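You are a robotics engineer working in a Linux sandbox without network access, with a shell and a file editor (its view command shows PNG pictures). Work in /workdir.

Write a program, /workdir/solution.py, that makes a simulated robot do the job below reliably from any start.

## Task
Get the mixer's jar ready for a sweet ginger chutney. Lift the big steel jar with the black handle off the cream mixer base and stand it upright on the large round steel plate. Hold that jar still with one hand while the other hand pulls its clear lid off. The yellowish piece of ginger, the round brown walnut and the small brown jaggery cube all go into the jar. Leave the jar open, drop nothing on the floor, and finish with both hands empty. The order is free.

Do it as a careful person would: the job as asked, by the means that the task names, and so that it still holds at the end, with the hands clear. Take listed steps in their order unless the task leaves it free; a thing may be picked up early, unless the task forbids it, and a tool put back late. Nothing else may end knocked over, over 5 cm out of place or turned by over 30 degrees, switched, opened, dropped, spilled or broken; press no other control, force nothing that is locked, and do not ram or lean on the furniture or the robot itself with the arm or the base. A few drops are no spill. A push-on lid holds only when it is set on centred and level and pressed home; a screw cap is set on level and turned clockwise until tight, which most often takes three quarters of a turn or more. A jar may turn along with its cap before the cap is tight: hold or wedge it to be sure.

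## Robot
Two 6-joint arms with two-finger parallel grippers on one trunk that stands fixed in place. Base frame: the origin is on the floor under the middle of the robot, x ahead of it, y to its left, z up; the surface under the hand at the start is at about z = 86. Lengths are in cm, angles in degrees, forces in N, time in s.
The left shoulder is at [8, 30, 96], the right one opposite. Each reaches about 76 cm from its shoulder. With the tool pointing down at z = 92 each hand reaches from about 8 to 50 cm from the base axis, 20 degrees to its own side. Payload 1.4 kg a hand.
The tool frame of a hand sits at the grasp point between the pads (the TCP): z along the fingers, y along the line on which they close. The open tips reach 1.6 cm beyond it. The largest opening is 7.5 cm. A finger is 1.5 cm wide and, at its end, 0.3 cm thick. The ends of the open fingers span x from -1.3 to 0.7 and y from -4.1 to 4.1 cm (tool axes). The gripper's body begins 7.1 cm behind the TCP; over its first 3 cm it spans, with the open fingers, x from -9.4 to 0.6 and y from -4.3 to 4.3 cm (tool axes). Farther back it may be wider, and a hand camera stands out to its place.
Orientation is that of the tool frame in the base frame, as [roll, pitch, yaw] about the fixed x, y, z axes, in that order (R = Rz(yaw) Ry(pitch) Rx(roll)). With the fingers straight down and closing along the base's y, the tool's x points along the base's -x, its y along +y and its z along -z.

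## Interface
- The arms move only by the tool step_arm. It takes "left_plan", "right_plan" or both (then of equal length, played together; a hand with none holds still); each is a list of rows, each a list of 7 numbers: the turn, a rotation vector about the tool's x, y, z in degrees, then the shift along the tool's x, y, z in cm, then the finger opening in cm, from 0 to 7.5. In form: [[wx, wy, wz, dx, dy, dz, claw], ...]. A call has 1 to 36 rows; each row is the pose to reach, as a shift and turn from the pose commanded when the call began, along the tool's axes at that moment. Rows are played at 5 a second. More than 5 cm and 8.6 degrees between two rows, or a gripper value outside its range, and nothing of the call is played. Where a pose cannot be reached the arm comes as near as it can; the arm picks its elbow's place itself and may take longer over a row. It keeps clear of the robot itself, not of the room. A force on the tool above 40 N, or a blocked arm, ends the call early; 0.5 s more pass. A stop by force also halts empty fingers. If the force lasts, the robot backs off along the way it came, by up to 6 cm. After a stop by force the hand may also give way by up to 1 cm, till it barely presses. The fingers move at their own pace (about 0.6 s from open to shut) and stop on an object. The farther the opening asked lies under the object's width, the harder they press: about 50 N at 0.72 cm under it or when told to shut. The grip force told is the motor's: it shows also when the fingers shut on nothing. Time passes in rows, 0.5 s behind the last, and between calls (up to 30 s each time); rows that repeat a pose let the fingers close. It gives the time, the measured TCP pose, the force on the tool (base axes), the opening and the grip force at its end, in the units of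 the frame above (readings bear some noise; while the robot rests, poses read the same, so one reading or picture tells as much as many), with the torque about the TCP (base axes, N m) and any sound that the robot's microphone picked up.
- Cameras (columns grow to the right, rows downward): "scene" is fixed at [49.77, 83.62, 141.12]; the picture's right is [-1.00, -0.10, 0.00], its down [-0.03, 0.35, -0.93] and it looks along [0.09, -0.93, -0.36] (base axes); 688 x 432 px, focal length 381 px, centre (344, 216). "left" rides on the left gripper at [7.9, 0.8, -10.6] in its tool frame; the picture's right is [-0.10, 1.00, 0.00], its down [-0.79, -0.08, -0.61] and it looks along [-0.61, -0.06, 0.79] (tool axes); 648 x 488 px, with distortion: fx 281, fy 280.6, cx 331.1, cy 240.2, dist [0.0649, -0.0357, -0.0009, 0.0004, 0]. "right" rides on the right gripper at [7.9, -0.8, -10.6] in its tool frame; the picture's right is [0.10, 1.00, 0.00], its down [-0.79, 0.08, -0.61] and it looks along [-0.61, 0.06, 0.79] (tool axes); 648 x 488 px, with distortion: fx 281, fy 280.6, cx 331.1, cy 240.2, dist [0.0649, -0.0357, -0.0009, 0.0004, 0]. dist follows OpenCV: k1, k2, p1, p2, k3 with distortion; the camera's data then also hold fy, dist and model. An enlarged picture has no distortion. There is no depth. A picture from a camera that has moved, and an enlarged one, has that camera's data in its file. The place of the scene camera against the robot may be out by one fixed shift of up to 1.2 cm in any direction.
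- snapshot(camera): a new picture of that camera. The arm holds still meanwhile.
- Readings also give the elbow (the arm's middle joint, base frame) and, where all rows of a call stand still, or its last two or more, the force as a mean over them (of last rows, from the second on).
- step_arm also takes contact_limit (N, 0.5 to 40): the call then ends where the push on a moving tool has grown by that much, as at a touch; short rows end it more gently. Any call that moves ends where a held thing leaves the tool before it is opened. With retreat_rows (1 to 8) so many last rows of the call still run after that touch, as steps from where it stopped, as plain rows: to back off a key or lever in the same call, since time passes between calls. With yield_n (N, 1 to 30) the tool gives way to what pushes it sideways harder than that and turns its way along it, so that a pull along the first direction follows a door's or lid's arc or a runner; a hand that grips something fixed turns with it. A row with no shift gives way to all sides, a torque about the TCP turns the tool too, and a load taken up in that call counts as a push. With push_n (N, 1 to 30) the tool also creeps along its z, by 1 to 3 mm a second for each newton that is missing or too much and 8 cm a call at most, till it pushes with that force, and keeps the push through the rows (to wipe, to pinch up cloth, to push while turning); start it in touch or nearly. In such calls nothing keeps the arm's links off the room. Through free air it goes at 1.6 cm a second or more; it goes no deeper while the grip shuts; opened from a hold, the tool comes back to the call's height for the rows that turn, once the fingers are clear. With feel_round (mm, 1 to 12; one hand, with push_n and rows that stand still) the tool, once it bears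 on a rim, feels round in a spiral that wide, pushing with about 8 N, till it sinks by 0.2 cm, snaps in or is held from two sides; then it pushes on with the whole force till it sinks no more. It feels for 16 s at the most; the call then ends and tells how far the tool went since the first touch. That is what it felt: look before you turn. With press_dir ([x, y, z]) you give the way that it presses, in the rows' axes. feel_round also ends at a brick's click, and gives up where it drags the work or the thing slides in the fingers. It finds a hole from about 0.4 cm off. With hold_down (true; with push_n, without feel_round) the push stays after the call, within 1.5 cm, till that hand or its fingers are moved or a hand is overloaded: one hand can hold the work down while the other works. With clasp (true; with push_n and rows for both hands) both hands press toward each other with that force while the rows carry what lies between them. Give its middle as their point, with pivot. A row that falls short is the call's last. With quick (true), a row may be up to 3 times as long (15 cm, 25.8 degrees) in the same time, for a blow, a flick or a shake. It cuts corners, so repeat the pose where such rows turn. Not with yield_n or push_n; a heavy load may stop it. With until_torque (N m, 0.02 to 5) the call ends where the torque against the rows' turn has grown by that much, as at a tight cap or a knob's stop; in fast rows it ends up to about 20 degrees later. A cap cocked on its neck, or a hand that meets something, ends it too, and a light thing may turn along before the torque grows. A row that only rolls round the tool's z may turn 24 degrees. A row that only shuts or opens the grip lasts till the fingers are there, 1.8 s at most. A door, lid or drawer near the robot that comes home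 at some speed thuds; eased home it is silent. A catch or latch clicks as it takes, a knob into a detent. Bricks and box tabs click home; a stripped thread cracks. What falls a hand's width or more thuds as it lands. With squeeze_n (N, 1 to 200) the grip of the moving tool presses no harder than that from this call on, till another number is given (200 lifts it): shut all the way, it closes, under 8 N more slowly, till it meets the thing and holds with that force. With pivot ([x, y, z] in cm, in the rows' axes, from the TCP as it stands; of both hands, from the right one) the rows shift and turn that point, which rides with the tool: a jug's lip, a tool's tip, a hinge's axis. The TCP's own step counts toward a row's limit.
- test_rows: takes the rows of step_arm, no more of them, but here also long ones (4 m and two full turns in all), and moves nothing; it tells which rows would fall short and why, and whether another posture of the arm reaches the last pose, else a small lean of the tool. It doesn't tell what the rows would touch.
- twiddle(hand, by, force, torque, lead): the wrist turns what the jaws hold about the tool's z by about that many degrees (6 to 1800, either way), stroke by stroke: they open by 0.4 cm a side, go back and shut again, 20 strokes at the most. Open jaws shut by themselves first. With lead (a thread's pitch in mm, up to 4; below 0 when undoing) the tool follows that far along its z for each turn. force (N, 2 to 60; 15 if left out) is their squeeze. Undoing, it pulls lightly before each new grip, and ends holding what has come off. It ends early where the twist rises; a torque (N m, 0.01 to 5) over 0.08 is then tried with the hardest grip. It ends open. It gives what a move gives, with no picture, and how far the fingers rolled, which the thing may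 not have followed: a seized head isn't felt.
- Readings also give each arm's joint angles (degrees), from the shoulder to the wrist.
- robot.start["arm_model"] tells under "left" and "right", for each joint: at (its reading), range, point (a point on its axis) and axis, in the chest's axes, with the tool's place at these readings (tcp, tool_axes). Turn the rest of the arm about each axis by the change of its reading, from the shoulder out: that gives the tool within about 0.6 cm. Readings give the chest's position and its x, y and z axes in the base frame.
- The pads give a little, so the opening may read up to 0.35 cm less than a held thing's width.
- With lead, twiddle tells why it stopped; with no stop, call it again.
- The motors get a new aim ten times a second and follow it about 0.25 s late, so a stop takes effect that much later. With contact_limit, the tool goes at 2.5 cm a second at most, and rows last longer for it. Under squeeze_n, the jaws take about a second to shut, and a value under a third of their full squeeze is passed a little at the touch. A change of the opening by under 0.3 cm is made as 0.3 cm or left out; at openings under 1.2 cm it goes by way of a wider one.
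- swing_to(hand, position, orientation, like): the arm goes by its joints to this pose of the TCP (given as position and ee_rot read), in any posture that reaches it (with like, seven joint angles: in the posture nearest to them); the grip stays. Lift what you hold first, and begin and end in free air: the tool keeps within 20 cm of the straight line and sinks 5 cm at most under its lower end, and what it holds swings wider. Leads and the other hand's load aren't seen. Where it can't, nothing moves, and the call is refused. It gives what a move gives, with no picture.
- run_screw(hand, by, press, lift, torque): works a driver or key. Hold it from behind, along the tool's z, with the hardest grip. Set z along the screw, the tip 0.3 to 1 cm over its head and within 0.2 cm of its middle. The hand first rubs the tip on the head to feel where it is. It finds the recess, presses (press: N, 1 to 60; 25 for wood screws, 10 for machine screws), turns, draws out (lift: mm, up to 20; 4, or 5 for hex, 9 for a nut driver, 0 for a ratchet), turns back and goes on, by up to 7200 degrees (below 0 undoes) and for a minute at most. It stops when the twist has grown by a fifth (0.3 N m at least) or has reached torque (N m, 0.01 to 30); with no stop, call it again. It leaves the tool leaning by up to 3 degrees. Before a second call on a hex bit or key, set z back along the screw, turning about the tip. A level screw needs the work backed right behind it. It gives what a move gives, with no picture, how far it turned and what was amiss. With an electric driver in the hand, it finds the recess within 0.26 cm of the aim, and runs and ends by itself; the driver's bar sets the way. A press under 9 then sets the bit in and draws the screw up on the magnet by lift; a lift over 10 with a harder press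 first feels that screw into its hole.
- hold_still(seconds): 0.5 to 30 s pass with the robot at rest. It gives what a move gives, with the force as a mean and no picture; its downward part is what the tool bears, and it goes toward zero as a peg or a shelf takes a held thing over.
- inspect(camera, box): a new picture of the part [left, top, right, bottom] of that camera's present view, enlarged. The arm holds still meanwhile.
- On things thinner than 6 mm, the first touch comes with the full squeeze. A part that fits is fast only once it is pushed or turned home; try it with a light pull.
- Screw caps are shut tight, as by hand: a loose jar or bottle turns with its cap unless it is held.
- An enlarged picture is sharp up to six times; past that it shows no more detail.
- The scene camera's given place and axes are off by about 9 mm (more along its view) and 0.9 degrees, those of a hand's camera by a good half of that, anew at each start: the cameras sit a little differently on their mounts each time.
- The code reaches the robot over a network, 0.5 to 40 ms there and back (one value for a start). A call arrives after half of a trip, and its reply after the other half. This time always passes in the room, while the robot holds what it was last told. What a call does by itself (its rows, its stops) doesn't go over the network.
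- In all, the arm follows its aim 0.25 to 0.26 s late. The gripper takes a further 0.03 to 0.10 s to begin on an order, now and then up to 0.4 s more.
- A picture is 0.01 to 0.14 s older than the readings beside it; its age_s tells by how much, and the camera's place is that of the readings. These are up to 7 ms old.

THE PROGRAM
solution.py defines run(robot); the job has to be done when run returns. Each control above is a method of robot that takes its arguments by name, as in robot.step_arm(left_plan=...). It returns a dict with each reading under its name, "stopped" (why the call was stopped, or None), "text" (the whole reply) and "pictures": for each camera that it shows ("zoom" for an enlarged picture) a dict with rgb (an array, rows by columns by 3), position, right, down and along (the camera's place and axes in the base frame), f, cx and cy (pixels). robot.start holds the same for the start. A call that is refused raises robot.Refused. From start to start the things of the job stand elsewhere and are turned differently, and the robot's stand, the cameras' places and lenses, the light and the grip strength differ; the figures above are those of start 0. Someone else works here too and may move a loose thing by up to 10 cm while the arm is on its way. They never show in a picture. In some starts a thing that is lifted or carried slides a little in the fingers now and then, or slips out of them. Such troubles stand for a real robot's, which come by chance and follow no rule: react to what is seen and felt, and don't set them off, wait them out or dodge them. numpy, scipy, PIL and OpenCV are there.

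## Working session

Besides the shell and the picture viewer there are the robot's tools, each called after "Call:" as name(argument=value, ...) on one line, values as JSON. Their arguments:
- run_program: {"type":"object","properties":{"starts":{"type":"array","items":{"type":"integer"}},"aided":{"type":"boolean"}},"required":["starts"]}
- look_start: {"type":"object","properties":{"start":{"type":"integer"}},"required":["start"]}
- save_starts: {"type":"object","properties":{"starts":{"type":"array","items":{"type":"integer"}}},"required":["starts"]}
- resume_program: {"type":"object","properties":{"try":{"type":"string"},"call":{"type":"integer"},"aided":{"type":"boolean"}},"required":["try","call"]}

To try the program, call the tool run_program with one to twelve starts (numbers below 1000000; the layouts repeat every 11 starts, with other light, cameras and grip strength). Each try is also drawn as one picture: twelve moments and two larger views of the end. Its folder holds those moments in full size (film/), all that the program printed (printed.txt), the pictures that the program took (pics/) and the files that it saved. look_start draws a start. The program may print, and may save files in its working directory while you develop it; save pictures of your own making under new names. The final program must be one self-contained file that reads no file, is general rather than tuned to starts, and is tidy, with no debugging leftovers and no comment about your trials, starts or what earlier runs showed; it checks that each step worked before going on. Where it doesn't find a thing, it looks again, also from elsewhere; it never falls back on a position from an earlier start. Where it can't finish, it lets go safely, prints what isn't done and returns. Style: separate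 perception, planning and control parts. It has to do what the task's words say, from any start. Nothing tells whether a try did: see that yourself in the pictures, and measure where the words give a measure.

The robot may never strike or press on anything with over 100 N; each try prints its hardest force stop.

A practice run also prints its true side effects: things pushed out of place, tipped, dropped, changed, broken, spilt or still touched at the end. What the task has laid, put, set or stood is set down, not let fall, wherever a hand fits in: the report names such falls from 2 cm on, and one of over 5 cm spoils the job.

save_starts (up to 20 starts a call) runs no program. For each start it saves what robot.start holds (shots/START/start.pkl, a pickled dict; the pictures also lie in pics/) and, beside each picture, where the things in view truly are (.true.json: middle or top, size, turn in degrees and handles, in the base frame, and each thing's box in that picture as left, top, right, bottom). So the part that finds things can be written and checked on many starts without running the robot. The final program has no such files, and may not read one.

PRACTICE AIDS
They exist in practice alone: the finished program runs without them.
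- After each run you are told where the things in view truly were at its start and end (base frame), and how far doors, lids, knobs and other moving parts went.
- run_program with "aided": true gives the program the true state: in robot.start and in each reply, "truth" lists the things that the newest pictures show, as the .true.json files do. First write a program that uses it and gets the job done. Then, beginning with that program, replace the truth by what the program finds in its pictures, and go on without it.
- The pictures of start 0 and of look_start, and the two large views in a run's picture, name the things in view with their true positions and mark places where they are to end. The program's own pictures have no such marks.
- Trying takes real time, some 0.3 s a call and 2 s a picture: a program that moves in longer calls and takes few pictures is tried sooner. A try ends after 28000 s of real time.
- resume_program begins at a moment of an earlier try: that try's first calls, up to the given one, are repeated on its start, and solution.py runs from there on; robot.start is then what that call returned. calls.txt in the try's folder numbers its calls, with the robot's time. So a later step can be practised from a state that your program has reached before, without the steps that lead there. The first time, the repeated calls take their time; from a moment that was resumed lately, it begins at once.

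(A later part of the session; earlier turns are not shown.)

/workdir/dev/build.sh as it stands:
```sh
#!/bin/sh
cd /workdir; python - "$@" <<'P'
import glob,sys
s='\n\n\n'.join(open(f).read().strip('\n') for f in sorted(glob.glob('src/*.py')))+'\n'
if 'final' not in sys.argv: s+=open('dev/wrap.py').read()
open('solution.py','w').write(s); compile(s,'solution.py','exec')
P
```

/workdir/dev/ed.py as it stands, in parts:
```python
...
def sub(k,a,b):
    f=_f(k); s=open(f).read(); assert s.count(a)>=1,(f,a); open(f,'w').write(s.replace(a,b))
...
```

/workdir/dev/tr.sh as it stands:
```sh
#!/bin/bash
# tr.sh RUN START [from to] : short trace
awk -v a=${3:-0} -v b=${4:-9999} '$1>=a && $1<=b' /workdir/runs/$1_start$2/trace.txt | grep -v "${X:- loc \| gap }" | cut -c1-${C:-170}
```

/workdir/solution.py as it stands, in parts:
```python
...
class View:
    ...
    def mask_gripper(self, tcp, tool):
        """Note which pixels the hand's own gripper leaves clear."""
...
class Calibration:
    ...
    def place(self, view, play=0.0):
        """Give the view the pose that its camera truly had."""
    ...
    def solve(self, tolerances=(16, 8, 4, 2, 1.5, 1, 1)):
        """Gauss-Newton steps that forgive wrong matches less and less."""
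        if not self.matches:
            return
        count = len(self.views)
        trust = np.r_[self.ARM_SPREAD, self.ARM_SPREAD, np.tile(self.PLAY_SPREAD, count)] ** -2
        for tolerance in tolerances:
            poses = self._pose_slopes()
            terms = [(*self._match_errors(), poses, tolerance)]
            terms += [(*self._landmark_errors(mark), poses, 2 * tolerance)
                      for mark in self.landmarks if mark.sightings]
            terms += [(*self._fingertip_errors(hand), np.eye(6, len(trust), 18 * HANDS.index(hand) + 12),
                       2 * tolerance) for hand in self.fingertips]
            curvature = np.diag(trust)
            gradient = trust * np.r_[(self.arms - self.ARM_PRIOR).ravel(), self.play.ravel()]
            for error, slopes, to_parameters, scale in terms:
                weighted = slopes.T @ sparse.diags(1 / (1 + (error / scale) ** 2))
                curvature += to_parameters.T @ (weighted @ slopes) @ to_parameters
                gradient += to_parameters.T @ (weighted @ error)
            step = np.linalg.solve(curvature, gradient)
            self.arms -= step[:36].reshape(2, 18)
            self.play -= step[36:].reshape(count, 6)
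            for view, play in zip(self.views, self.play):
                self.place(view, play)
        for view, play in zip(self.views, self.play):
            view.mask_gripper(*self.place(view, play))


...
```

```bash
cd /workdir; sed -n 1,300p src/j_job.py
```

```text
# ======================================================================================
# The job: keeping track of the scene
# ======================================================================================

# Joint angles of the left arm for looking round, drawn in and high up; the first is its rest.
LOOKOUTS = np.array([[0, -17, 81, 80, 0, 0], [40, -12, 76, 84, 0, 0], [45, 5, 65, 70, -35, 35],
                     [0, -23, 112, 33, 6, -36], [0, 5, 58, 82, 0, 40], [-40, -17, 81, 80, 0, 0],
                     [-53, 6, 60, 80, 26, -36], [-15, 5, 70, 78, -20, 10]], float)
WORKSPACE_MIDDLE, WORKSPACE_RADIUS = np.array([30.0, 0.0, COUNTER_Z]), 80
ROUGH_MATCH, GOOD_MATCH = 0.28, 0.3
# How a thing is best looked at: from how far, from how high an angle, and with what room around it.
JAR_FRAMING, PLATE_FRAMING, PIECE_FRAMING, COUNTER_FRAMING = (36, 28, 11), (40, 38, 9), (24, 52, 4), (38, 48, 10)


def lookouts(hand):
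    return LOOKOUTS * [OUTWARD[hand], 1, 1, 1, OUTWARD[hand], OUTWARD[hand]]


class Scout:
    """Moves the arms through free space, and keeps the scene up to date with their cameras."""

    def __init__(self, robot):
        self.calibration, self.scene = Calibration(), None
        readings = dict(robot.start)
        self.arms = {hand: Arm(robot, hand, self.calibration, readings) for hand in HANDS}
        for hand, arm in self.arms.items():
            arm.partner = self.arms[OTHER[hand]]
        self.wide_views, self.jar_views = [], []
        self.marks = {}  # a landmark for each thing that hasn't been touched since it was seen

    def space(self, arm):
        return Space(self.scene, arm.hand, arm.gap, arm.partner.balls, load=arm.load)

    def go(self, arm, joints):
        if abs(joints - arm.aim).max() > 0.05:
            arm.follow(self.space(arm).route(arm.aim, joints), STEADY if arm.load else BRISK)
            arm.check_arrival(3.5)

    def rest(self, arm):
        """Draw an arm in, and turn it outward if the counter lies that way."""
        joints, outward = lookouts(arm.hand)[0], OUTWARD[arm.hand]
        joints[0] = outward * max(0, outward * bearing(self.scene.counter.inward))
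        self.go(arm, joints)
        arm.regain_bearings()

    def picture(self, arm):
        view = arm.snapshot()
        self.calibration.add(view)
        self.calibration.solve((6, 2, 1))
        return view

    def drop_old_pictures(self):
        View.edges.cache_clear()
        for view in set(self.calibration.views).difference(self.wide_views, self.jar_views):
            view.drop_picture()

    def mark(self, name, point, sized):
        """The landmark for a point of a thing; a new one if the thing has moved."""
        mark = self.marks.get(name)
        if not (mark and mark.sightings and np.linalg.norm(mark.fit()[0] - point) < SAME_PLACE):
            mark = self.marks[name] = Landmark(point[2], sized)
            self.calibration.landmarks.append(mark)
        return mark

    def pin(self, name, views, model, place, floor, height):
        """Calibrate on a thing found at a place, and give that place as all its views tell it."""
        mark = self.mark(name, at_height(place, floor + height), True)
        for view in views:
            apparent = apparent_place(view, model, place)
            if apparent is not None:
                mark.add(view, apparent + height * UP)
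        self.calibration.solve((8, 4, 2, 1))
        return at_height(mark.fit()[0] if mark.sightings else place, floor)

    def pin_jar(self, views, jar):
        return replace(jar, foot=self.pin("jar", views, jar.outline, jar.foot, jar.floor, 9))

    def pin_plate(self, views, plate):
        return self.pin("plate", views, plate_outline, plate, COUNTER_Z, PLATE_HEIGHT)

    def look(self, arm, target, framing, asides=(0,)):
        """Views of a target from several sides, as far as this arm can get them."""
        if not arm.carrying:
            arm.open(WIDE_OPEN)
        views = []
        for aside in asides:
            lookout = plan_look(self.space(arm), target, framing, aside)
            if lookout and not (views and np.allclose(lookout.joints, arm.aim)):
                self.go(arm, lookout.joints)
                views.append(self.picture(arm))
        return views

    def look_with(self, hands, target, framing, asides=(0,)):
        views = []
        for arm in map(self.arms.get, hands):
            views += self.look(arm, target, framing, asides)
            self.rest(arm)
        return views

    def look_round(self):
        views = []
        for arm in self.arms.values():
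            if self.scene:
                self.rest(arm)
            else:
                arm.follow(np.linspace(arm.aim, lookouts(arm.hand)[0], 20))
        for arm in self.arms.values():
            arm.open(WIDE_OPEN)
            for joints in np.roll(lookouts(arm.hand), -1, axis=0):
                arm.follow(np.linspace(arm.aim, joints, 20))
                views.append(arm.snapshot())
                self.calibration.add(views[-1])
            rays = fingertip_rays(views[-len(LOOKOUTS):])
            if rays is not None:
                self.calibration.fingertips[arm.hand] = (views[-1].mount, rays)
        self.calibration.solve()
        return views

    def survey(self):
        """Find the counter and the things on it, and calibrate the arms on the jar and the plate."""
        views = self.look_round()
        jar = find_jar(views, [Jar(WORKSPACE_MIDDLE)], WORKSPACE_RADIUS, ROUGH_MATCH)
        plate = find_plate(views, WORKSPACE_MIDDLE, WORKSPACE_RADIUS, ROUGH_MATCH)
        if jar is None or plate is None:
            raise Setback("the jar or the plate isn't to be seen")
        jar, plate = self.pin_jar(views, jar), self.pin_plate(views, plate)
        jar, plate = find_jar(views, [jar], 3, 0), find_plate(views, plate, 3, 0)
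        self.marks, self.calibration.landmarks = {}, []
        jar, plate = self.pin_jar(views, jar), self.pin_plate(views, plate)
        self.scene = Scene(find_counter(views, [jar.foot, plate]), at_height(jar.foot, COUNTER_Z), plate, jar)
        self.wide_views = views
        self.map_counter(views, INGREDIENT_LOOKS)
        self.sweep(INGREDIENT_LOOKS)

    def map_counter(self, views, names, limit=LOOSE_MISFIT):
        """Note which of the named ingredients these views show, and what else stands about."""
        scene = self.scene
        scene.pieces = find_pieces(views, scene.counter, names, limit)
        all_views = self.wide_views + [view for view in views if view not in self.wide_views]
        scene.clutter, scene.doubtful = map(scene.unexplained, find_clutter(all_views, scene.counter))

    def sweep(self, names, limit=LOOSE_MISFIT, depth=7):
        """Look over the whole counter within reach, and once more at what was only glimpsed."""
        spots, views = self.scene.counter.strip(depth, depth, 20), []
        for arm in self.arms.values():
            for spot in spots[level_length(spots - ARM_BASE[arm.hand]) < arm_distance(spots) + 8]:
                views += self.look(arm, spot, COUNTER_FRAMING)
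            self.rest(arm)
        for place in find_glimpses(views, self.scene.counter, names):
            views += self.look_with([nearer_hand(place)], place, PIECE_FRAMING)
        self.map_counter(views, names, limit)

    def search(self, names):
        self.wide_views = self.look_round()
        self.map_counter(self.wide_views, names)

    def find_jar(self):
        """Look at the jar from both sides, or all round if it isn't about where it was."""
        scene = self.scene
        views = self.look_with(HANDS, scene.jar.foot + 9 * UP, JAR_FRAMING, (-20, 20))
        jar = find_jar(views, [scene.jar], 12, GOOD_MATCH) if views else None
        if jar is None:
            views = self.look_round()
            guesses = [replace(scene.jar, seated=seated) for seated in (True, False)]
            jar = find_jar(views, guesses, 45, GOOD_MATCH)
        if jar is None:
            raise Setback("the jar isn't to be seen standing upright")
        jar = self.pin_jar(views, jar)
        self.jar_views, scene.jar = views, replace(jar, yaw=handle_yaw(views, jar))
        if jar.seated:
            scene.mixer = at_height(jar.foot, COUNTER_Z)

    def find_lid(self):
        """Note whether the last views of the jar show the lid on it, seated or loose."""
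        scene = self.scene
        lid = find_lid(self.jar_views, scene.jar.foot + (JAR_HEIGHT + 0.4) * UP, JAR_RADIUS)
        scene.jar.lidded = lid is not None and level_length(lid - scene.jar.foot) < 0.8
        if lid is not None:
            scene.lid = None if scene.jar.lidded else lid
        return lid is not None

    def sight_lid(self, arm):
        lid = find_lid([self.picture(arm)], self.scene.lid, 1.5)
        if lid is not None:
            self.scene.lid = (lid + self.scene.lid) / 2

    def sight_jar(self, arm):
        """Put the jar's place right by what this hand sees from where it is."""
        view = self.picture(arm)
        jar = find_jar([view], [self.scene.jar], 0, ROUGH_MATCH)
        if jar and np.linalg.norm(jar.foot - self.scene.jar.foot) < 1.2:
            jar = self.pin_jar([view], jar)
            self.scene.jar = replace(jar, yaw=handle_yaw(self.jar_views + [view], jar))
        else:
            self.confirm_jar(arm)

    def confirm_jar(self, arm):
        if not self.check_jar(OTHER[arm.hand]):
            raise Setback("the jar isn't where it was")

    def check_jar(self, hand):
        """Look with a free hand whether the jar is still in its place; note its new one if not."""
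        jar = self.scene.jar
        for asides in ((0,), (-25, 25)):
            views = self.look_with([hand], jar.foot + 9 * UP, JAR_FRAMING, asides)
            found = find_jar(views, [jar], 12, ROUGH_MATCH) if views else None
            if found and level_length(found.foot - jar.foot) < 1.2:
                return True
        self.scene.jar = required(found, "see the jar")
        return False

    def check_plate(self, hands):
        """Look with free hands where the plate is, and tell whether it is about where it was."""
        plate = self.scene.plate
        for asides in ((0,), (-25, 25)):
            views = self.look_with(hands, plate, PLATE_FRAMING, asides)
            found = find_plate(views, plate, 12, ROUGH_MATCH) if views else None
            if found is not None and level_length(found - plate) < 1.5:
                break
        self.scene.plate = self.pin_plate(views, required(found, "see the plate"))
        return level_length(found - plate) < 1.5

    def sight_piece(self, name, view):
        """Put the ingredients' places right by a view; False if it doesn't show the named one."""
        found = track_pieces(view, self.scene.counter, self.scene.pieces)
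        marks = {key: self.mark(key, piece.centre, False) for key, piece in found.items()}
        pixels = {key: view.project(piece.centre) for key, piece in found.items()}
        for key, piece in found.items():
            marks[key].add(view, piece.centre)
        self.calibration.solve((4, 1))
        for key, piece in found.items():
            piece.centre = view.on_plane(pixels[key], piece.centre[2])
        self.scene.pieces.update(found)
        return name in found

    def find_piece(self, name, names):
        """Look at an ingredient from close by; search the counter first if its place isn't known."""
        for search in (None, self.sweep, functools.partial(self.sweep, depth=15), self.search):
            if search:
                search(names)
            if name in self.scene.pieces:
                centre = self.scene.pieces[name].centre
                arm = self.arms[nearer_hand(centre)]
                if any(self.sight_piece(name, view) for view in self.look(arm, centre, PIECE_FRAMING)):
                    return
                self.rest(arm)
        raise Setback(f"the {name} isn't to be seen")


# ======================================================================================
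# The job: its steps
# ======================================================================================

JAR_WEIGHT, LID_WEIGHT = 4.2, 0.5
HANDLE_WIDTHS, KNOB_WIDTHS, PIECE_WIDTHS = (1.0, 2.3), (2.4, 4.0), (0.6, 6.2)
FULL_KNOB_WIDTH = 3.15
LIGHT_TOUCH = 0.6
LEAST_COUNTER_PITCH = 37  # any flatter, the camera meets the counter before the fingers do
HARDEST_PULL = 34
TRIES = 3


class Job:
    def __init__(self, robot):
        self.scout = Scout(robot)
        self.arms = self.scout.arms
        self.to_add = list(INGREDIENT_LOOKS)
        self.lid_pulled = self.lid_away = self.checked = False

    @property
    def scene(self):
        return self.scout.scene

    def approach(self, arm, planner, sight, opening):
        """Go to the planned standoff, look and plan anew until both agree; then close in."""
        move = planner()
        for _ in range(3):
            arm.open(WIDE_OPEN)
            self.scout.go(arm, move.approach[0])
            sight(arm)
            move = planner()
            if np.linalg.norm(forward(arm.hand, move.approach[0])[0] - arm.pose[0]) < 5:
                break
        self.scout.go(arm, move.approach[0])
        arm.open(opening)
        arm.settle()
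        arm.close_in(move)

    def take_handle(self, arm, carrying):
        def planner():
            return required(plan_handle_grip(self.scene, arm.hand, carrying, arm.partner.balls),
                            "grip the handle")

        self.approach(arm, planner, self.scout.sight_jar, HANDLE_OPENING)
        self.scout.marks.pop("jar", None)
        arm.grip("handle", HANDLE_WIDTHS)
        arm.relax()

    def take_knob(self, arm, planner, sight):
```

```bash
cd /workdir; sed -n 301,600p src/j_job.py; cat dev/wrap.py
```

```text
        self.approach(arm, planner, sight, KNOB_OPENING)
        self.scout.marks.pop("jar", None)
        arm.stay(lift=-LIGHT_TOUCH)
        arm.grip("knob", KNOB_WIDTHS)

    def better_knob_grip(self, arm):
        """Grip anew a little back, or else a little ahead, if the fingers have only the knob's edge."""
        first_gap, ahead = arm.gap, toward(bearing(arm.pose[1][:, 2]))
        for shift in (-0.5, 0.7):
            if arm.gap > min(FULL_KNOB_WIDTH, first_gap):
                break
            arm.open(KNOB_OPENING)
            arm.slide(shift * ahead + UP)
            arm.slide(-UP)
            arm.grip("knob", KNOB_WIDTHS)
        arm.relax()

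    def turn_jar_for(self, planner):
        """Turn the standing jar by its knob until the planner finds a way."""
        for _ in range(8):
            if planner(self.scene):
                return
            self.twist_jar(required(wanted_swing(self.scene, planner), "get at the handle"))
            self.scout.find_jar()
        raise Setback("the handle can't be turned within reach")

    def twist_jar(self, swing):
        def stroke(arms):
            return required(cheapest(plan_twist(self.scene, arm.hand, swing, arm.partner.balls)
                                     for arm in arms), "turn the jar")

        arm = self.arms[stroke(self.arms.values()).grip.hand]
        self.take_knob(arm, lambda: stroke([arm]).grip, self.scout.confirm_jar)
        twist = stroke([arm])
        arm.follow(twist.path, STEADY)
        self.scene.jar.yaw += twist.amount
        arm.let_go()
        self.scout.rest(arm)

    def move_jar(self):
        scout, scene = self.scout, self.scene
        scout.find_jar()
        self.turn_jar_for(lambda scene: cheapest(plan_carrying_grips(scene)))
        scout.check_plate(HANDS)
        arm = self.arms[required(plan_transfer(scene, plan_carrying_grips(scene)), "carry the jar").hand]
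        self.take_handle(arm, carrying=True)
        load = jar_load(scene.jar, arm.pose)
        arm.lift_point = load.foot + 7 * UP @ arm.pose[1]
        for _ in range(3):
            transfer = required(plan_transfer(scene, [Move(arm.hand, arm.aim[None], 0)]), "carry the jar")
            arm.load = load
            arm.stay(lift=JAR_WEIGHT + LID_WEIGHT * scene.jar.lidded)
            arm.follow(transfer.rise, GENTLE)
            arm.settle(0.6)
            arm.check_grip("handle", HANDLE_WIDTHS)
            scene.jar = replace(transfer.goal, foot=transfer.goal.foot + HOVER * UP)
            arm.follow(transfer.carry, STEADY)
            if scout.check_plate([OTHER[arm.hand]]):
                break
        arm.check_grip("handle", HANDLE_WIDTHS)
        arm.settle(0.4)
        arm.slide(-HOVER * UP)
        scene.jar = transfer.goal
        arm.loosen(0.0)
        arm.let_go()
        scout.rest(arm)

    def pull_apart(self, holder, puller):
        """Pull harder step by step, while the holding hand bears down, until the lid comes free."""
        knob = puller.pose[0]
        holder.lift_point, puller.lift_point = (knob - holder.pose[0]) @ holder.pose[1], np.zeros(3)
        apart = knob[2] - holder.pose[0][2]
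        try:
            for force in np.arange(3, HARDEST_PULL, 1.5):
                holder.stay(lift=min(0, JAR_WEIGHT - force))
                puller.stay(lift=force)
                puller.check_grip("knob", KNOB_WIDTHS)
                if puller.pose[0][2] - holder.pose[0][2] > apart + 6:
                    return
            raise Setback("the lid doesn't come off")
        finally:
            puller.lift = 0.0
            puller.relax()
            puller.stay(lift=LID_WEIGHT)
            holder.stay(lift=0.0)

    def open_jar(self):
        scout, scene = self.scout, self.scene
        scout.find_jar()
        if self.lid_pulled and not scout.find_lid():
            scene.lid, self.lid_away = None, True
            scout.search(self.to_add)
        elif not scene.jar.lidded:
            self.lift_loose_lid()
        elif scene.jar_on_plate():
            self.pull_lid()

    def pull_lid(self):
        scout, scene = self.scout, self.scene
        self.turn_jar_for(plan_opening)
        holder = self.arms[plan_opening(scene).holder]
        puller = holder.partner
        self.take_handle(holder, carrying=False)
        self.take_knob(puller, lambda: self.knob_grip([puller]), scout.picture)
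        self.better_knob_grip(puller)
        lid, self.lid_pulled = lid_load(scene.lid_foot, puller.pose), True
        self.pull_apart(holder, puller)
        puller.load, scene.jar.lidded = lid, False
        self.put_down(puller)
        scout.rest(puller)
        holder.let_go()
        scout.rest(holder)
        scout.find_jar()

    def lift_loose_lid(self):
        arm = self.arms[self.knob_grip(self.arms.values()).hand]
        self.take_knob(arm, lambda: self.knob_grip([arm]), self.scout.sight_lid)
        self.better_knob_grip(arm)
        arm.load = lid_load(self.scene.lid, arm.pose)
        arm.stay(lift=LID_WEIGHT)
        arm.slide(HOVER * UP)
        self.put_down(arm)
        self.scout.rest(arm)

    def knob_grip(self, arms):
        return required(cheapest(plan_knob_grip(self.scene, arm.hand, arm.partner.balls) for arm in arms),
                        "grip the knob")

    def put_down(self, arm):
        """Set what the hand holds on a free spot of the counter."""
        load = arm.load
        if load.name == "lid":
            load = load.pivoted(max(load.pitch, LEAST_COUNTER_PITCH))
        move = required(plan_rest(self.scene, arm.hand, load, arm.partner.balls), f"put the {load.name} down")
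        self.scout.go(arm, move.approach[0])
        arm.settle(0.4)
        arm.close_in(move, tolerance=6)
        arm.check_grip(load.name, PIECE_WIDTHS)
        tcp, tool = move.pose
        foot = at_height(tcp + tool @ load.foot, COUNTER_Z)
        if load.name == "lid":
            self.scene.lid, self.lid_away = foot, True
            arm.loosen(2.0)
        elif load.name == "jar":
            self.scene.jar = replace(self.scene.jar, foot=foot, yaw=bearing(tcp - foot), seated=False)
        arm.let_go()

    def sight_piece(self, arm, name):
        if not self.scout.sight_piece(name, self.scout.picture(arm)):
            raise Setback(f"the {name} isn't where it was")

    def rake(self, name):
        """Draw an ingredient that lies too far away for a grip towards the robot."""
        stroke = required(cheapest(plan_rake(self.scene, arm.hand, name, arm.partner.balls)
                                   for arm in self.arms.values()), f"reach the {name}")
        arm = self.arms[stroke.grip.hand]
        arm.open(0.0)
        self.scout.go(arm, stroke.grip.approach[0])
        arm.settle()
        arm.close_in(stroke.grip)
        self.scout.marks.pop(name, None)
        arm.follow(stroke.path, GENTLE)
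        self.scene.pieces[name].centre += 0.7 * at_height(arm.pose[0] - stroke.grip.pose[0], 0)
        arm.let_go()

    def pick_up(self, name):
        scout, scene = self.scout, self.scene

        def pick(arms):
            return cheapest(plan_pick(scene, arm.hand, name, arm.partner.balls) for arm in arms)

        scout.find_piece(name, self.to_add)
        for _ in range(4):
            if pick(self.arms.values()):
                break
            self.rake(name)
            scout.find_piece(name, self.to_add)
        arm = self.arms[required(pick(self.arms.values()), f"grip the {name}").hand]
        scout.rest(arm.partner)
        self.approach(arm, lambda: required(pick([arm]), f"grip the {name}"),
                      lambda arm: self.sight_piece(arm, name), WIDE_OPEN)
        scout.marks.pop(name, None)
        arm.stay(lift=-LIGHT_TOUCH)
        arm.grip(name, PIECE_WIDTHS, LIGHT_SQUEEZE)
        arm.stay(lift=0.0)
        piece = scene.pieces.pop(name)
        arm.load = taken_up(name, at_height(piece.centre, COUNTER_Z), piece_balls(name, piece), arm.pose)
        arm.slide(arm.pose[1] @ arm.way_out)
        return arm

    def lower_into_jar(self, arm):
        for _ in range(3):
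            arm.check_grip(arm.load.name, PIECE_WIDTHS)
            arm.opening = arm.gap + 1.2
            release = required(plan_release(self.scene, arm.hand, arm.load, arm.opening, arm.partner.balls),
                               "reach into the jar")
            self.scout.go(arm, release.approach[0])
            if self.scout.check_jar(OTHER[arm.hand]):
                break
        arm.settle()
        arm.close_in(release)
        arm.check_grip(arm.load.name, PIECE_WIDTHS)

    def add(self, name):
        arm = self.pick_up(name)
        try:
            self.lower_into_jar(arm)
        except Setback:
            arm.stay()
            if arm.carrying or level_length(arm.pose[0] - self.scene.jar.foot) > JAR_RADIUS - 1.5:
                raise
            print(f"The {name} left the fingers early, over the jar's mouth.")
        self.to_add.remove(name)
        arm.let_go()

    def check(self):
        """See that the jar stands open on the plate and that no ingredient lies about."""
        self.scout.sweep(INGREDIENT_LOOKS, STRICT_MISFIT)
        self.scout.find_jar()
        self.lid_away = not self.scout.find_lid()
        self.scout.check_plate(HANDS)
        self.to_add = list(self.scene.pieces)
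        self.checked = True

    def open_steps(self):
        """What is still to do, in order, by the words for it."""
        scene = self.scene
        if scene is None:
            return {"find the jar and the plate": self.scout.survey}
        steps = {}
        if not scene.jar_on_plate():
            steps["stand the jar on the plate"] = self.move_jar
        if not self.lid_away:
            steps["pull the lid off"] = self.open_jar
        reach = {name: arm_distance(piece.centre) for name, piece in scene.pieces.items()}
        for name in sorted(self.to_add, key=lambda name: reach.get(name, np.inf)):
            steps[f"put the {name} into the jar"] = functools.partial(self.add, name)
        if steps:
            self.checked = False
        return steps or ({} if self.checked else {"check the result": self.check})

    def clear_hands(self):
        """Put down what is held, let go and draw both arms back."""
        for arm in sorted(self.arms.values(), key=lambda arm: -arm.lift):
            for _ in range(2):
                try:
                    if arm.load:
                        arm.stay()  # fingers that have lost their hold shut meanwhile
                    if arm.carrying:
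                        self.put_down(arm)
                    arm.let_go()
                    if self.scene:
                        self.scout.rest(arm)
                    break
                except Setback as setback:
                    print(f"Trouble in clearing the {arm.hand} hand: {setback}.")

    def run(self):
        tries = collections.Counter()
        while steps := self.open_steps():
            ready = list(steps) if self.scene and self.scene.jar_on_plate() and self.lid_away else list(steps)[:1]
            words = min(ready, key=lambda words: tries[words] // 2)
            if tries[words] >= TRIES:
                break
            tries[words] += 1
            self.scout.drop_old_pictures()
            try:
                steps[words]()
            except Setback as setback:
                print(f"Setback in trying to {words}: {setback}.")
                self.clear_hands()
        self.clear_hands()
        print(f"Not done: {'; '.join(steps)}." if steps else "Done: the jar stands open on the plate, with all in it.")


def run(robot):
    Job(robot).run()


# ---- development recorder (not part of the final program)
import pickle as _pickle, time as _time
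np.set_printoptions(precision=1, suppress=True, linewidth=200)
_T = {}; _lines = []; _REC = [None]
def _log(*a): _lines.append(f'{len(_REC[0].log)-1:3d} ' + ' '.join(map(str, a)))
class _Rec:
    def __init__(s, robot):
        s._r = robot; s.Refused = robot.Refused; s.start = robot.start; s.log = [('start', {}, s._pack(robot.start))]
    def _pack(s, r):
        for t in r.get('truth') or []: _T[t['name']] = t
        r = dict(r); r['pictures'] = {k: {**p, 'rgb': None} for k, p in (r.get('pictures') or {}).items()}; return r
    def __getattr__(s, name):
        def call(**kw):
            r = getattr(s._r, name)(**kw); s.log.append((name, kw, s._pack(r)))
            extra = [l for l in r['text'].split('\n') if name == 'step_arm' and not l.startswith(('left_', 'right_', 'chest', 'time_s', 'left joints', 'right joints'))]
            if extra: _log('  !!', extra)
            return r
        return call
def _safe(show, *a, **k):
    try: return show(*a, **k)
    except Exception as e: return f'LOGERR {e!r}'
def _desc(p, R): return f'{p} hd {bearing(R[:, 2]):.0f} p {pitch_of(R):.0f}'
def _after(owner, name, show):
    f = owner[name] if isinstance(owner, dict) else getattr(owner, name)
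    def g(*a, **k):
        r = f(*a, **k); t = _safe(show, r, *a, **k); t and _log(t); return r
    owner.__setitem__(name, g) if isinstance(owner, dict) else setattr(owner, name, g)
def _before(owner, name, show):
    f = getattr(owner, name)
    def g(*a, **k):
        _log(_safe(show, *a, **k)); return f(*a, **k)
    setattr(owner, name, g)
def _tj():
    t = _T.get('big mixer jar')
    return t and f"true {np.array(t['centre']) - 2.55 * toward(t['yaw']) - 7.5 * UP} {t['yaw']} tilt {t['tilt']}"
def _tp(n): t = _T.get(n); return t and f"true {t['centre']} {t['yaw']}"
def _jar(r, s, *a, **k): j = s.scene.jar; return f'  jar {j.foot} {j.yaw:.0f} lid {int(j.lidded)} {_tj()}'
_after(globals(), 'locate', lambda r, v, m, *a, **k: f"    loc {'plate' if m is plate_outline else 'lidded' if m.__self__.lidded else 'open'} n{len(v)} {r[0]} m {r[1]:.2f}")
_after(Scout, 'find_jar', _jar); _after(Scout, 'sight_jar', _jar)
_after(globals(), 'find_lid', lambda r, v, *a: f"  lid n{len(v)} {r} {_tp('big mixer jar lid')}")
_after(Scout, 'check_plate', lambda r, s, *a: f"  plate {s.scene.plate} {r} {_tp('steel plate')}")
_after(Scout, 'map_counter', lambda r, s, v, *n: f"  map n{len(v)} " + ' '.join(f'{k[0]}{p.centre[:2]} f{misfit(k, p.blobs):.0f} t{p.blobs[0].trust:.1f}' for k, p in s.scene.pieces.items()) + f' clutter {len(s.scene.clutter)} {len(s.scene.doubtful)}')
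_after(Scout, 'sight_piece', lambda r, s, n, v: f"  piece {r} {(p := s.scene.pieces[n]).centre} {p.yaw:.0f} f{misfit(n, p.blobs[:1]):.0f} {_tp(n)}")
_after(Arm, 'close_in', lambda r, a, m, **k: f'  in {a.hand[0]} {_desc(*m.pose)} err {a.pose[0] - m.pose[0]} trim {abs(a._trim).max():.1f} c {m.cost:.1f}')
_before(Arm, 'check_grip', lambda a, w, *_: f'    gap {w} {a.gap} z {a.pose[0][2]:.1f} lift {a.lift}')
_before(Arm, 'let_go', lambda a: f'  let_go {a.hand[0]} {a.pose[0]} err {a.pose[0] - forward(a.hand, a.aim)[0]}')
for _n in ('move_jar', 'twist_jar', 'open_jar', 'put_down', 'rake', 'add', 'check', 'clear_hands'):
    _before(Job, _n, lambda j, *a, _n=_n: f'{_n.upper()} {[x for x in a if isinstance(x, (str, float))]} cpu {_time.process_time():.0f} mem {_mem()}')
_V = []; _S = []; _SC = [None]
def _keep(r, a): _V.append((len(_REC[0].log) - 1, r))
_after(Arm, 'snapshot', _keep)
def _dump(label):
    s = _SC[0] and _SC[0].scene
    if s: _S.append((len(_REC[0].log) - 1, label, dict(counter=(s.counter.inward, s.counter.edge), mixer=s.mixer, plate=s.plate, jar=(s.jar.foot.copy(), s.jar.yaw, s.jar.lidded, s.jar.seated), lid=s.lid, pieces={k: (p.centre.copy(), p.yaw) for k, p in s.pieces.items()}, clutter=s.clutter.astype('f2'), doubtful=s.doubtful.astype('f2'), joints={h: a.aim for h, a in _SC[0].arms.items()}, poses={i: (v.position, v.axes) for i, v in _V})))
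_after(Scout, '__init__', lambda r, s, *a: _SC.__setitem__(0, s))
_after(Scout, 'find_jar', lambda *a: _dump('jar')); _after(Arm, 'close_in', lambda *a, **k: _dump('in')); _after(Scout, 'map_counter', lambda *a: _dump('map'))
_print = print
def print(*a): _log('>>', *a); _safe(_dump, a[0]); _print(*a)
_run = run
def run(robot):
    rec = _REC[0] = _Rec(robot)
    try: _run(rec)
    finally:
        open('trace.txt', 'w').write('\n'.join(_lines) + '\n')
        _pickle.dump(_S, open('scenes.pkl', 'wb'))
        _pickle.dump(rec.log, open('rec.pkl', 'wb'))
```

```bash
cd /workdir/dev; cat ed.py | head -30; python - <<'P'
from ed import *
sub('d', """        for view, play in zip(self.views, self.play):
            view.mask_gripper(*self.place(view, play))""", """        for view, play in zip(self.views, self.play):
            if view.rgb is not None:
                view.mask_gripper(*self.place(view, play))""")
P
./build.sh; ls -la ../solution.py
```

```text
import os
os.chdir('/workdir/src')
import glob
def _f(k): return glob.glob(f'/workdir/src/{k}_*.py')[0] if len(k)==1 else k
def sub(k,a,b):
    f=_f(k); s=open(f).read(); assert s.count(a)>=1,(f,a); open(f,'w').write(s.replace(a,b))
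def cut(k,a,b,new):
    f=_f(k); s=open(f).read(); i=s.index(a); j=s.index(b,i) if b else len(s); open(f,'w').write(s[:i]+new+s[j:])
-rw-r--r-- 1 agent agent 113192 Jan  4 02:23 ../solution.py
```

Call:
run_program(starts=[59], aided=true)

```text
start 59: the program ran to its end; ended at 633 s after 278 calls; force stops 0; side effects: none; picture: runs/031_start59/film.png
truly, at the start (base frame, cm): big mixer jar middle [67.4, -30.6, 108.5], turned 113.0 degrees; steel plate middle [75.2, -5.1, 86.8], turned 79.0 degrees; ginger middle [76.1, 17.8, 87.1], turned 85.0 degrees; walnut middle [59.0, 3.2, 87.5], turned 92.0 degrees; jaggery cube middle [66.3, 23.1, 87.1], turned -154.0 degrees; mixer grinder middle [68.6, -32.9, 94.2], turned 113.0 degrees; spice top drawer middle [62.4, -45.8, 66.4], slid to 0.0 (shut 0.0, open 40.0); mixer grinder cord middle [77.1, -34.2, 86.9]; mixer speed knob middle [79.1, -28.4, 91.9], turned to -60.0 degrees (shut -60.0, open 60.0); big mixer jar lid middle [68.4, -33.0, 118.0], turned 113.0 degrees; plate top drawer middle [68.4, 9.8, 63.1], slid to 0.0 (shut 0.0, open 40.0); lime middle [84.1, 34.1, 87.8], turned -64.0 degrees
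truly, at the end (base frame, cm): big mixer jar middle [70.5, -4.2, 93.9], turned 160.0 degrees; steel plate middle [75.2, -5.1, 86.8], turned 79.0 degrees; mixer grinder middle [68.6, -32.9, 94.2], turned 113.0 degrees
truly, parts that move: spice top drawer slides from 0 (shut) to 400 (open) mm: 0 at the start, 0 to 0 on the way, 0 at the end; mixer speed knob turns from -60 (shut) to 60 (open) degrees: -60 at the start, -60 to -60 on the way, -60 at the end; plate top drawer slides from 0 (shut) to 400 (open) mm: 0 at the start, 0 to 0 on the way, 0 at the end; cutlery top drawer slides from 0 (shut) to 400 (open) mm: 0 at the start, 0 to 0 on the way, 0 at the end; puri press lid turns from 0 (shut) to 105 (open) degrees: 105 at the start, 105 to 105 on the way, 105 at the end; spice third drawer slides from 0 (shut) to 400 (open) mm: 0 at the start, 0 to 0 on the way, 0 at the end; lime press plunger slides from 0 (shut) to 78 (open) mm: -0 at the start, -0 to -0 on the way, -0 at the end
Setback in trying to put the ginger into the jar: found no way to grip the ginger.
Done: the jar stands open on the plate, with all in it.
```

```bash
cd /workdir/dev; C=170 X='gap \|loc ' ./tr.sh 031 59 | head -90
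```

```text
 34   map n16 g[74.5 18.5] f4 t0.1 w[58.6  3.4] f1 t0.1 j[65.2 23.4] f2 t0.1 clutter 1369 297
 56   map n10 g[74.8 18.7] f2 t0.1 w[58.7  3.7] f1 t0.3 j[65.3 23.9] f2 t0.2 clutter 1335 214
 56 MOVE_JAR [] cpu 33 mem [391, 274]
 66   jar [ 68.6 -31.7 101. ] 114 lid 1 true [ 68.4 -32.9 101. ] 113.0 tilt 0
 72   plate [74.4 -3.8 86. ] True true [75.2, -5.1, 86.8] 79.0
 74   jar [ 68.5 -31.8 101. ] 114 lid 1 true [ 68.4 -32.9 101. ] 113.0 tilt 0
 77   in r [ 64.7 -21.7 108.7] hd 24 p 18 err [-0.2  0.   0.1] trim 0.0 c 1.3
 84   plate [74.3 -3.9 86. ] True true [75.2, -5.1, 86.8] 79.0
 87   let_go r [62.8  0.1 94.1] err [-0.1  0.2 -0.1]
 90 OPEN_JAR [] cpu 44 mem [391, 294]
101   jar [72.6 -4.2 86.4] 159 lid 1 true [73.2 -5.3 86.4] 159.0 tilt 0
103   jar [72.6 -4.3 86.4] 159 lid 1 true [73.2 -5.3 86.4] 159.0 tilt 0
107   in l [62.6 -1.  94.1] hd -81 p 18 err [ 0.1 -0.1  0.3] trim 0.1 c 2.5
113   in r [ 71.8  -4.8 104.7] hd 36 p 15 err [-0.  -0.   0.2] trim 0.2 c 1.1
128   !! ['heard: pop']
131 PUT_DOWN [] cpu 49 mem [391, 295]
133   in r [ 60.5 -54.2  89.6] hd -24 p 37 err [ 0.8 -0.5  2.4] trim 0.2 c 2.1
134   let_go r [ 60.8 -54.5  90.3] err [ 0.3 -0.3  0.7]
138   let_go l [62.7 -0.9 94.4] err [-0.1  0.2  0. ]
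153   jar [72.5 -4.1 86.4] 160 lid 0 true [73.  -5.1 86.4] 160.0 tilt 0
153 ADD ['walnut'] cpu 53 mem [391, 296]
155   piece True [58.5  3.6 87.5] 0 f3 true [59.0, 3.2, 87.5] 92.0
157   piece True [58.6  3.7 87.5] 0 f1 true [59.0, 3.2, 87.5] 92.0
159   in l [58.3  3.8 87.7] hd -27 p 52 err [ 0.  -0.   0.4] trim 0.0 c 0.0
168   in l [ 69.8  -2.7 102.4] hd -27 p 15 err [-0.1 -0.2 -0.7] trim 0.0 c 16.8
168   let_go l [ 69.7  -2.9 101.7] err [-0.1 -0.2 -0.7]
169   !! ['heard: thud']
170 ADD ['jaggery cube'] cpu 55 mem [391, 296]
173   piece True [65.3 23.9 87.1] 24 f2 true [66.3, 23.1, 87.1] -154.0
175   piece True [65.3 23.9 87.1] 30 f1 true [66.3, 23.1, 87.1] -154.0
180   in l [65.1 23.8 87.7] hd 24 p 52 err [ 0.2 -0.1  0.6] trim 0.6 c 0.3
190   in l [ 70.7  -3.2 102.4] hd -27 p 10 err [ 0.1 -0.1 -0.9] trim 0.6 c 16.7
190   let_go l [ 70.8  -3.3 101.5] err [ 0.1 -0.1 -0.9]
191   !! ['heard: thud']
192 ADD ['ginger'] cpu 59 mem [391, 297]
195   piece True [75.  18.9 87.2] 84 f2 true [76.1, 17.8, 87.1] 85.0
195 RAKE ['ginger'] cpu 60 mem [391, 297]
200   in l [76.2 18.7 88.2] hd -13 p 34 err [ 0.1 -0.1  0.3] trim 0.7 c 0.1
201   let_go l [66.9 20.2 88.7] err [ 0.6 -0.   0.5]
205   piece True [65.9 20.7 87.2] 90 f4 true [67.0, 19.8, 87.1] 85.0
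207   piece True [66.5 20.7 87.2] 84 f4 true [67.0, 19.8, 87.1] 85.0
207 >> Setback in trying to put the ginger into the jar: found no way to grip the ginger.
207 CLEAR_HANDS [] cpu 63 mem [391, 297]
207   let_go l [63.6 24.7 94.7] err [0.2 0.  0.1]
208   let_go r [ 29.9 -32.6 116.2] err [-0.2 -0.1  0. ]
209 ADD ['ginger'] cpu 63 mem [391, 297]
211   piece True [66.1 20.5 87.2] 84 f4 true [67.0, 19.8, 87.1] 85.0
211 RAKE ['ginger'] cpu 63 mem [391, 297]
215   in l [67.2 20.2 88.2] hd -13 p 34 err [-0.  -0.   0.7] trim 0.5 c 0.1
216   let_go l [61.7 21.1 88.9] err [0.4 0.  0.7]
220   piece True [60.8 21.9 87.2] 84 f2 true [61.9, 21.0, 87.1] 86.0
222   piece True [61.4 21.6 87.2] 84 f10 true [61.9, 21.0, 87.1] 86.0
224   in l [61.1 22.3 87.7] hd -69 p 46 err [0.1 0.1 0.3] trim 0.0 c 5.1
235   in l [ 70.7  -3.2 102.4] hd -27 p 10 err [ 0.  -0.1 -0.8] trim 0.5 c 17.0
235   let_go l [ 70.7  -3.3 101.6] err [ 0.  -0.1 -0.8]
237 CHECK [] cpu 67 mem [391, 298]
260   map n10  clutter 1544 210
270   jar [72.5 -4.2 86.4] 161 lid 0 true [72.9 -5.1 86.4] 160.0 tilt 0
270   lid n4 None true [61.4, -55.4, 88.0] 99.0
276   plate [74.4 -4.1 86. ] True true [75.2, -5.1, 86.8] 79.0
276 CLEAR_HANDS [] cpu 80 mem [401, 341]
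276   let_go l [ 30.3  30.  116.2] err [0.  0.  0.1]
277   let_go r [ 29.9 -32.6 116.2] err [-0.2 -0.1  0.1]
278 >> Done: the jar stands open on the plate, with all in it.
```

View /workdir/runs/031_start59/film.png

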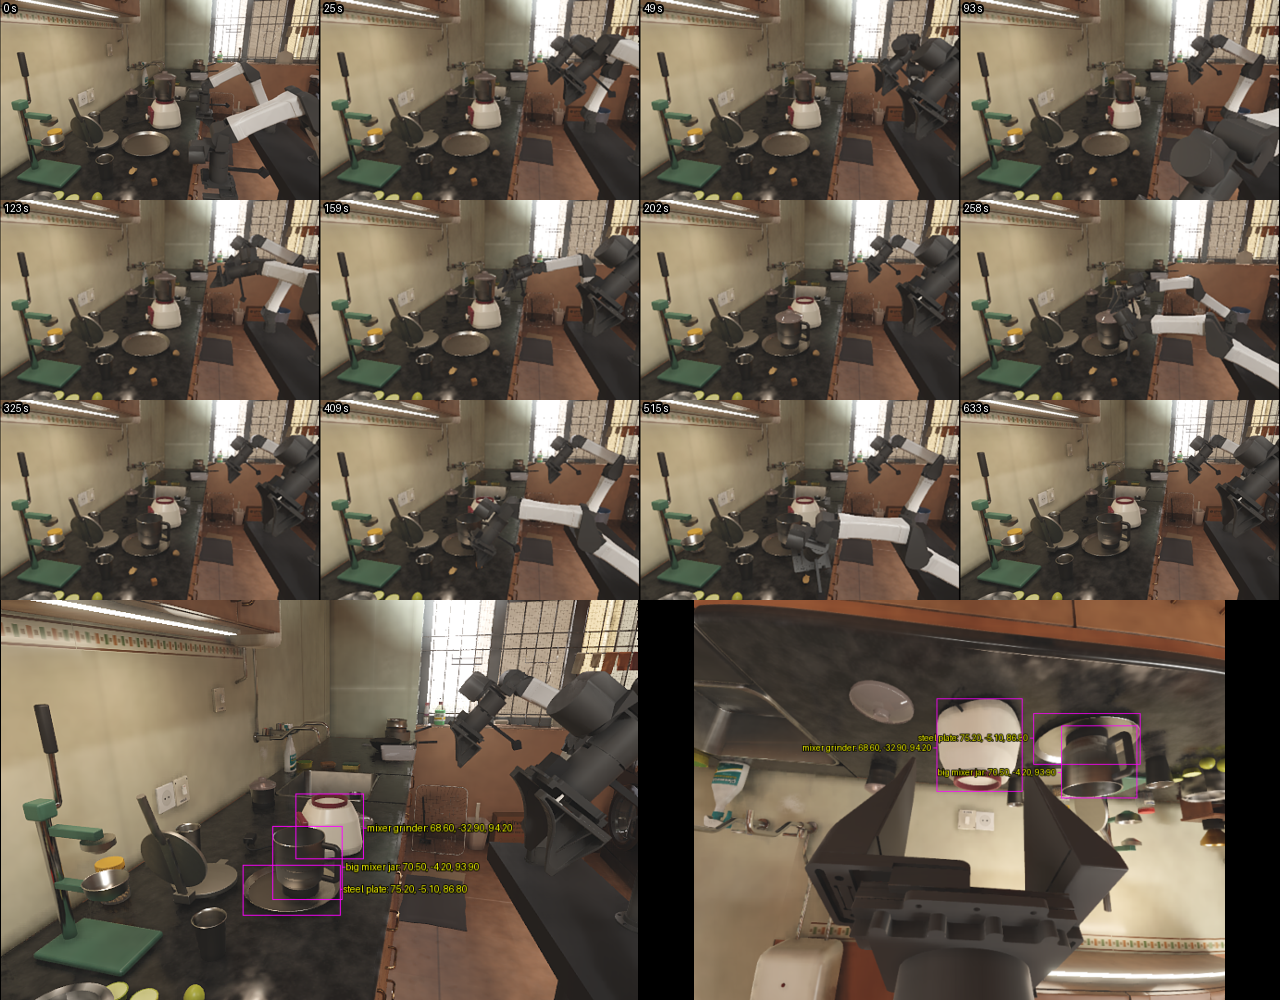

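```bash
cd /workdir/dev; grep -h '!!\|>>' ../runs/0{19,20,21,22,23,24,25,26}_*/trace.txt 2>/dev/null | cut -c5-220 | sed 's/[0-9.-]\+/N/g' | sort | uniq -c | sort -rn | head -30; cat mm.sh; wc -l mock.py 2>/dev/null; ls
```

```text
     25   !! ['left hand out of reach, approached as far as the arm can: row N (row N: the arm would meet the other arm; short by N cm and N degrees)']
     24   !! ['heard: pop']
     23   !! ['right hand out of reach, approached as far as the arm can: row N (row N: the arm would meet the other arm; short by N cm and N degrees)']
     18 >> Done: the jar stands open on the plate, with all in itN
     18   !! ['left hand out of reach, approached as far as the arm can: row N (row N: joint N at its end (N is at the shoulder); short by N cm and N degrees)']
     13   !! ['heard: thud']
      8 >> Trouble in clearing the right hand: found no way to put the lid downN
      8 >> Trouble in clearing the left hand: the left arm fell shortN
      6   !! ['right hand out of reach, approached as far as the arm can: row N (row N: the arm is stretched; short by N cm and N degrees)']
      6   !! ['right hand out of reach, approached as far as the arm can: row N (row N: joint N at its end (N is at the shoulder); short by N cm and N degrees)']
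      5 >> Setback in trying to put the walnut into the jar: the walnut isn't to be seenN
      5 >> Setback in trying to put the jaggery cube into the jar: the left hand doesn't hold the jaggery cubeN
      4 >> Trouble in clearing the left hand: the left arm has no free wayN
      3 >> Setback in trying to stand the jar on the plate: found no way to carry the jarN
      3 >> Setback in trying to put the ginger into the jar: the left arm fell shortN
      3 >> Setback in trying to pull the lid off: something is in the way of the right handN
      3   !! ["left hand out of reach, approached as far as the arm can: row N (row N: the arm would meet the robot's body; short by N cm and N degrees)"]
      3   !! ["left hand out of reach, approached as far as the arm can: row N (row N: the arm can't take that pose from this posture; short by N cm and N degrees)"]
      2 >> Trouble in clearing the left hand: found no way to put the lid downN
      2 >> Setback in trying to put the jaggery cube into the jar: the left arm was stopped: stopped in row N (left hand): the held thing left the tool; the commanded pose is now the measured oneN
      2 >> Setback in trying to put the jaggery cube into the jar: the jaggery cube isn't to be seenN
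      2 >> Setback in trying to put the ginger into the jar: the ginger isn't where it wasN
      2 >> Setback in trying to pull the lid off: found no way to put the lid downN
      2 >> Not done: stand the jar on the plate; pull the lid off; put the walnut into the jar; put the jaggery cube into the jar; put the ginger into the jarN
      2 >> Not done: put the jaggery cube into the jarN
      2 >> Not done: put the ginger into the jarN
      2   !! ['stopped in row N (left hand): the held thing left the tool; the commanded pose is now the measured one']
      2   !! ['right hand out of reach, approached as far as the arm can: row N (row N: the arm is stretched; short by N cm and N degrees)', 'the left forearm leant on something, up to N N']
      2   !! ['left hand out of reach, approached as far as the arm can: row N (row N: the arm is stretched; short by N cm and N degrees)']
      1 >> Trouble in clearing the left hand: the left hand doesn't hold the jaggery cubeN
#!/bin/bash
# usage: mm.sh [-v] args... ; splits over two processes
V=""; [ "$1" = "-v" ] && { V=-v; shift; }
A=(); B=(); i=0; for x in "$@"; do if (( i++ % 2 )); then B+=($x); else A+=($x); fi; done
cd /workdir/dev; export OMP_NUM_THREADS=1 OPENBLAS_NUM_THREADS=1
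python mock.py $V "${A[@]}" 2>&1 | cut -c1-150 > /tmp/m1 & python mock.py $V "${B[@]}" 2>&1 | cut -c1-150 > /tmp/m2; wait; cat /tmp/m1 /tmp/m2
68 mock.py
build.sh
e1.py
e10.py
e2.py
e3.py
e4.py
e5.py
e6.py
e7.py
e8.py
e9.py
ed.py
lib.py
mm.sh
mock.py
o1.txt
o2.txt
rd.py
replay.py
show.py
t1.py
t10.py
t11.py
t12.py
t13.py
t14.py
t15.py
t16.py
t17.py
t18.py
t19.py
t2.py
t20.py
t21.py
t22.py
t23.py
t24.py
t25.py
t26.py
t27.py
t28.py
t29.py
t3.py
t30.py
t31.py
t32.py
t33.py
t4.py
t40.py
t41.py
t42.py
t43.py
t44.py
t45.py
t46.py
t47.py
t48.py
t49.py
t5.py
t50.py
t51.py
t52.py
t53.py
t54.py
t55.py
t56.py
t57.py
t58.py
t59.py
t6.py
t60.py
t7.py
t8.py
t9.py
tr.sh
wrap.py
```

```bash
cd /workdir/dev; grep -n "jaggery" ../runs/026_start53/trace.txt | head -3; awk '/ADD \[.jaggery/{f=1} f' ../runs/026_start53/trace.txt | head -24 | cut -c1-200
```

```text
55:168 ADD ['jaggery cube'] cpu 68
59:178     gap jaggery cube 2.4 z 88.0 lift -0.6
60:180     gap jaggery cube 2.4 z 95.6 lift 0.0
168 ADD ['jaggery cube'] cpu 68
171   piece True [61.9 35.4 87.1] 60 f0 None
173   piece True [61.8 35.4 87.1] 60 f1 None
176   in l [61.1 35.7 87.7] hd -24 p 52 err [ 0.1 -0.   1. ] trim 0.7 c 0.3
178     gap jaggery cube 2.4 z 88.0 lift -0.6
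180     gap jaggery cube 2.4 z 95.6 lift 0.0
184   !! ['heard: thud', 'stopped in row 12 (left hand): the held thing left the tool; the commanded pose is now the measured one']
184 >> Setback in trying to put the jaggery cube into the jar: the right arm was stopped: stopped in row 12 (left hand): the held thing left the tool; the commanded pose is now the measured one.
184 CLEAR_HANDS [] cpu 91
184 PUT_DOWN [] cpu 91
187   in l [57.6 47.1 88. ] hd 18 p 52 err [-0.   0.   0.1] trim 0.6 c 0.5
187     gap jaggery cube 0.0 z 88.2 lift 0.0
187 >> Trouble in clearing the left hand: the left hand doesn't hold the jaggery cube.
187   let_go l [57.6 47.2 88.2] err [-0.   0.   0.1]
191   let_go r [ 33.1 -28.1 116.1] err [0. 0. 0.]
193 ADD ['jaggery cube'] cpu 91
196   piece False [61.8 35.4 87.1] 60 f1 None
219   map n10 g[68.7 36.4] f1 t0.1 clutter 3198 365
241   map n10 g[68.9 36.3] f1 t0.2 clutter 3040 372
273   map n16 g[68.7 36.1] f1 t0.1 clutter 3058 588
273 >> Setback in trying to put the jaggery cube into the jar: the jaggery cube isn't to be seen.
273 CLEAR_HANDS [] cpu 111
273   let_go l [ 30.   30.  116.1] err [-0.2  0.  -0.1]
274   let_go r [ 30.  -30.  116.1] err [-0.2  0.  -0.1]
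```

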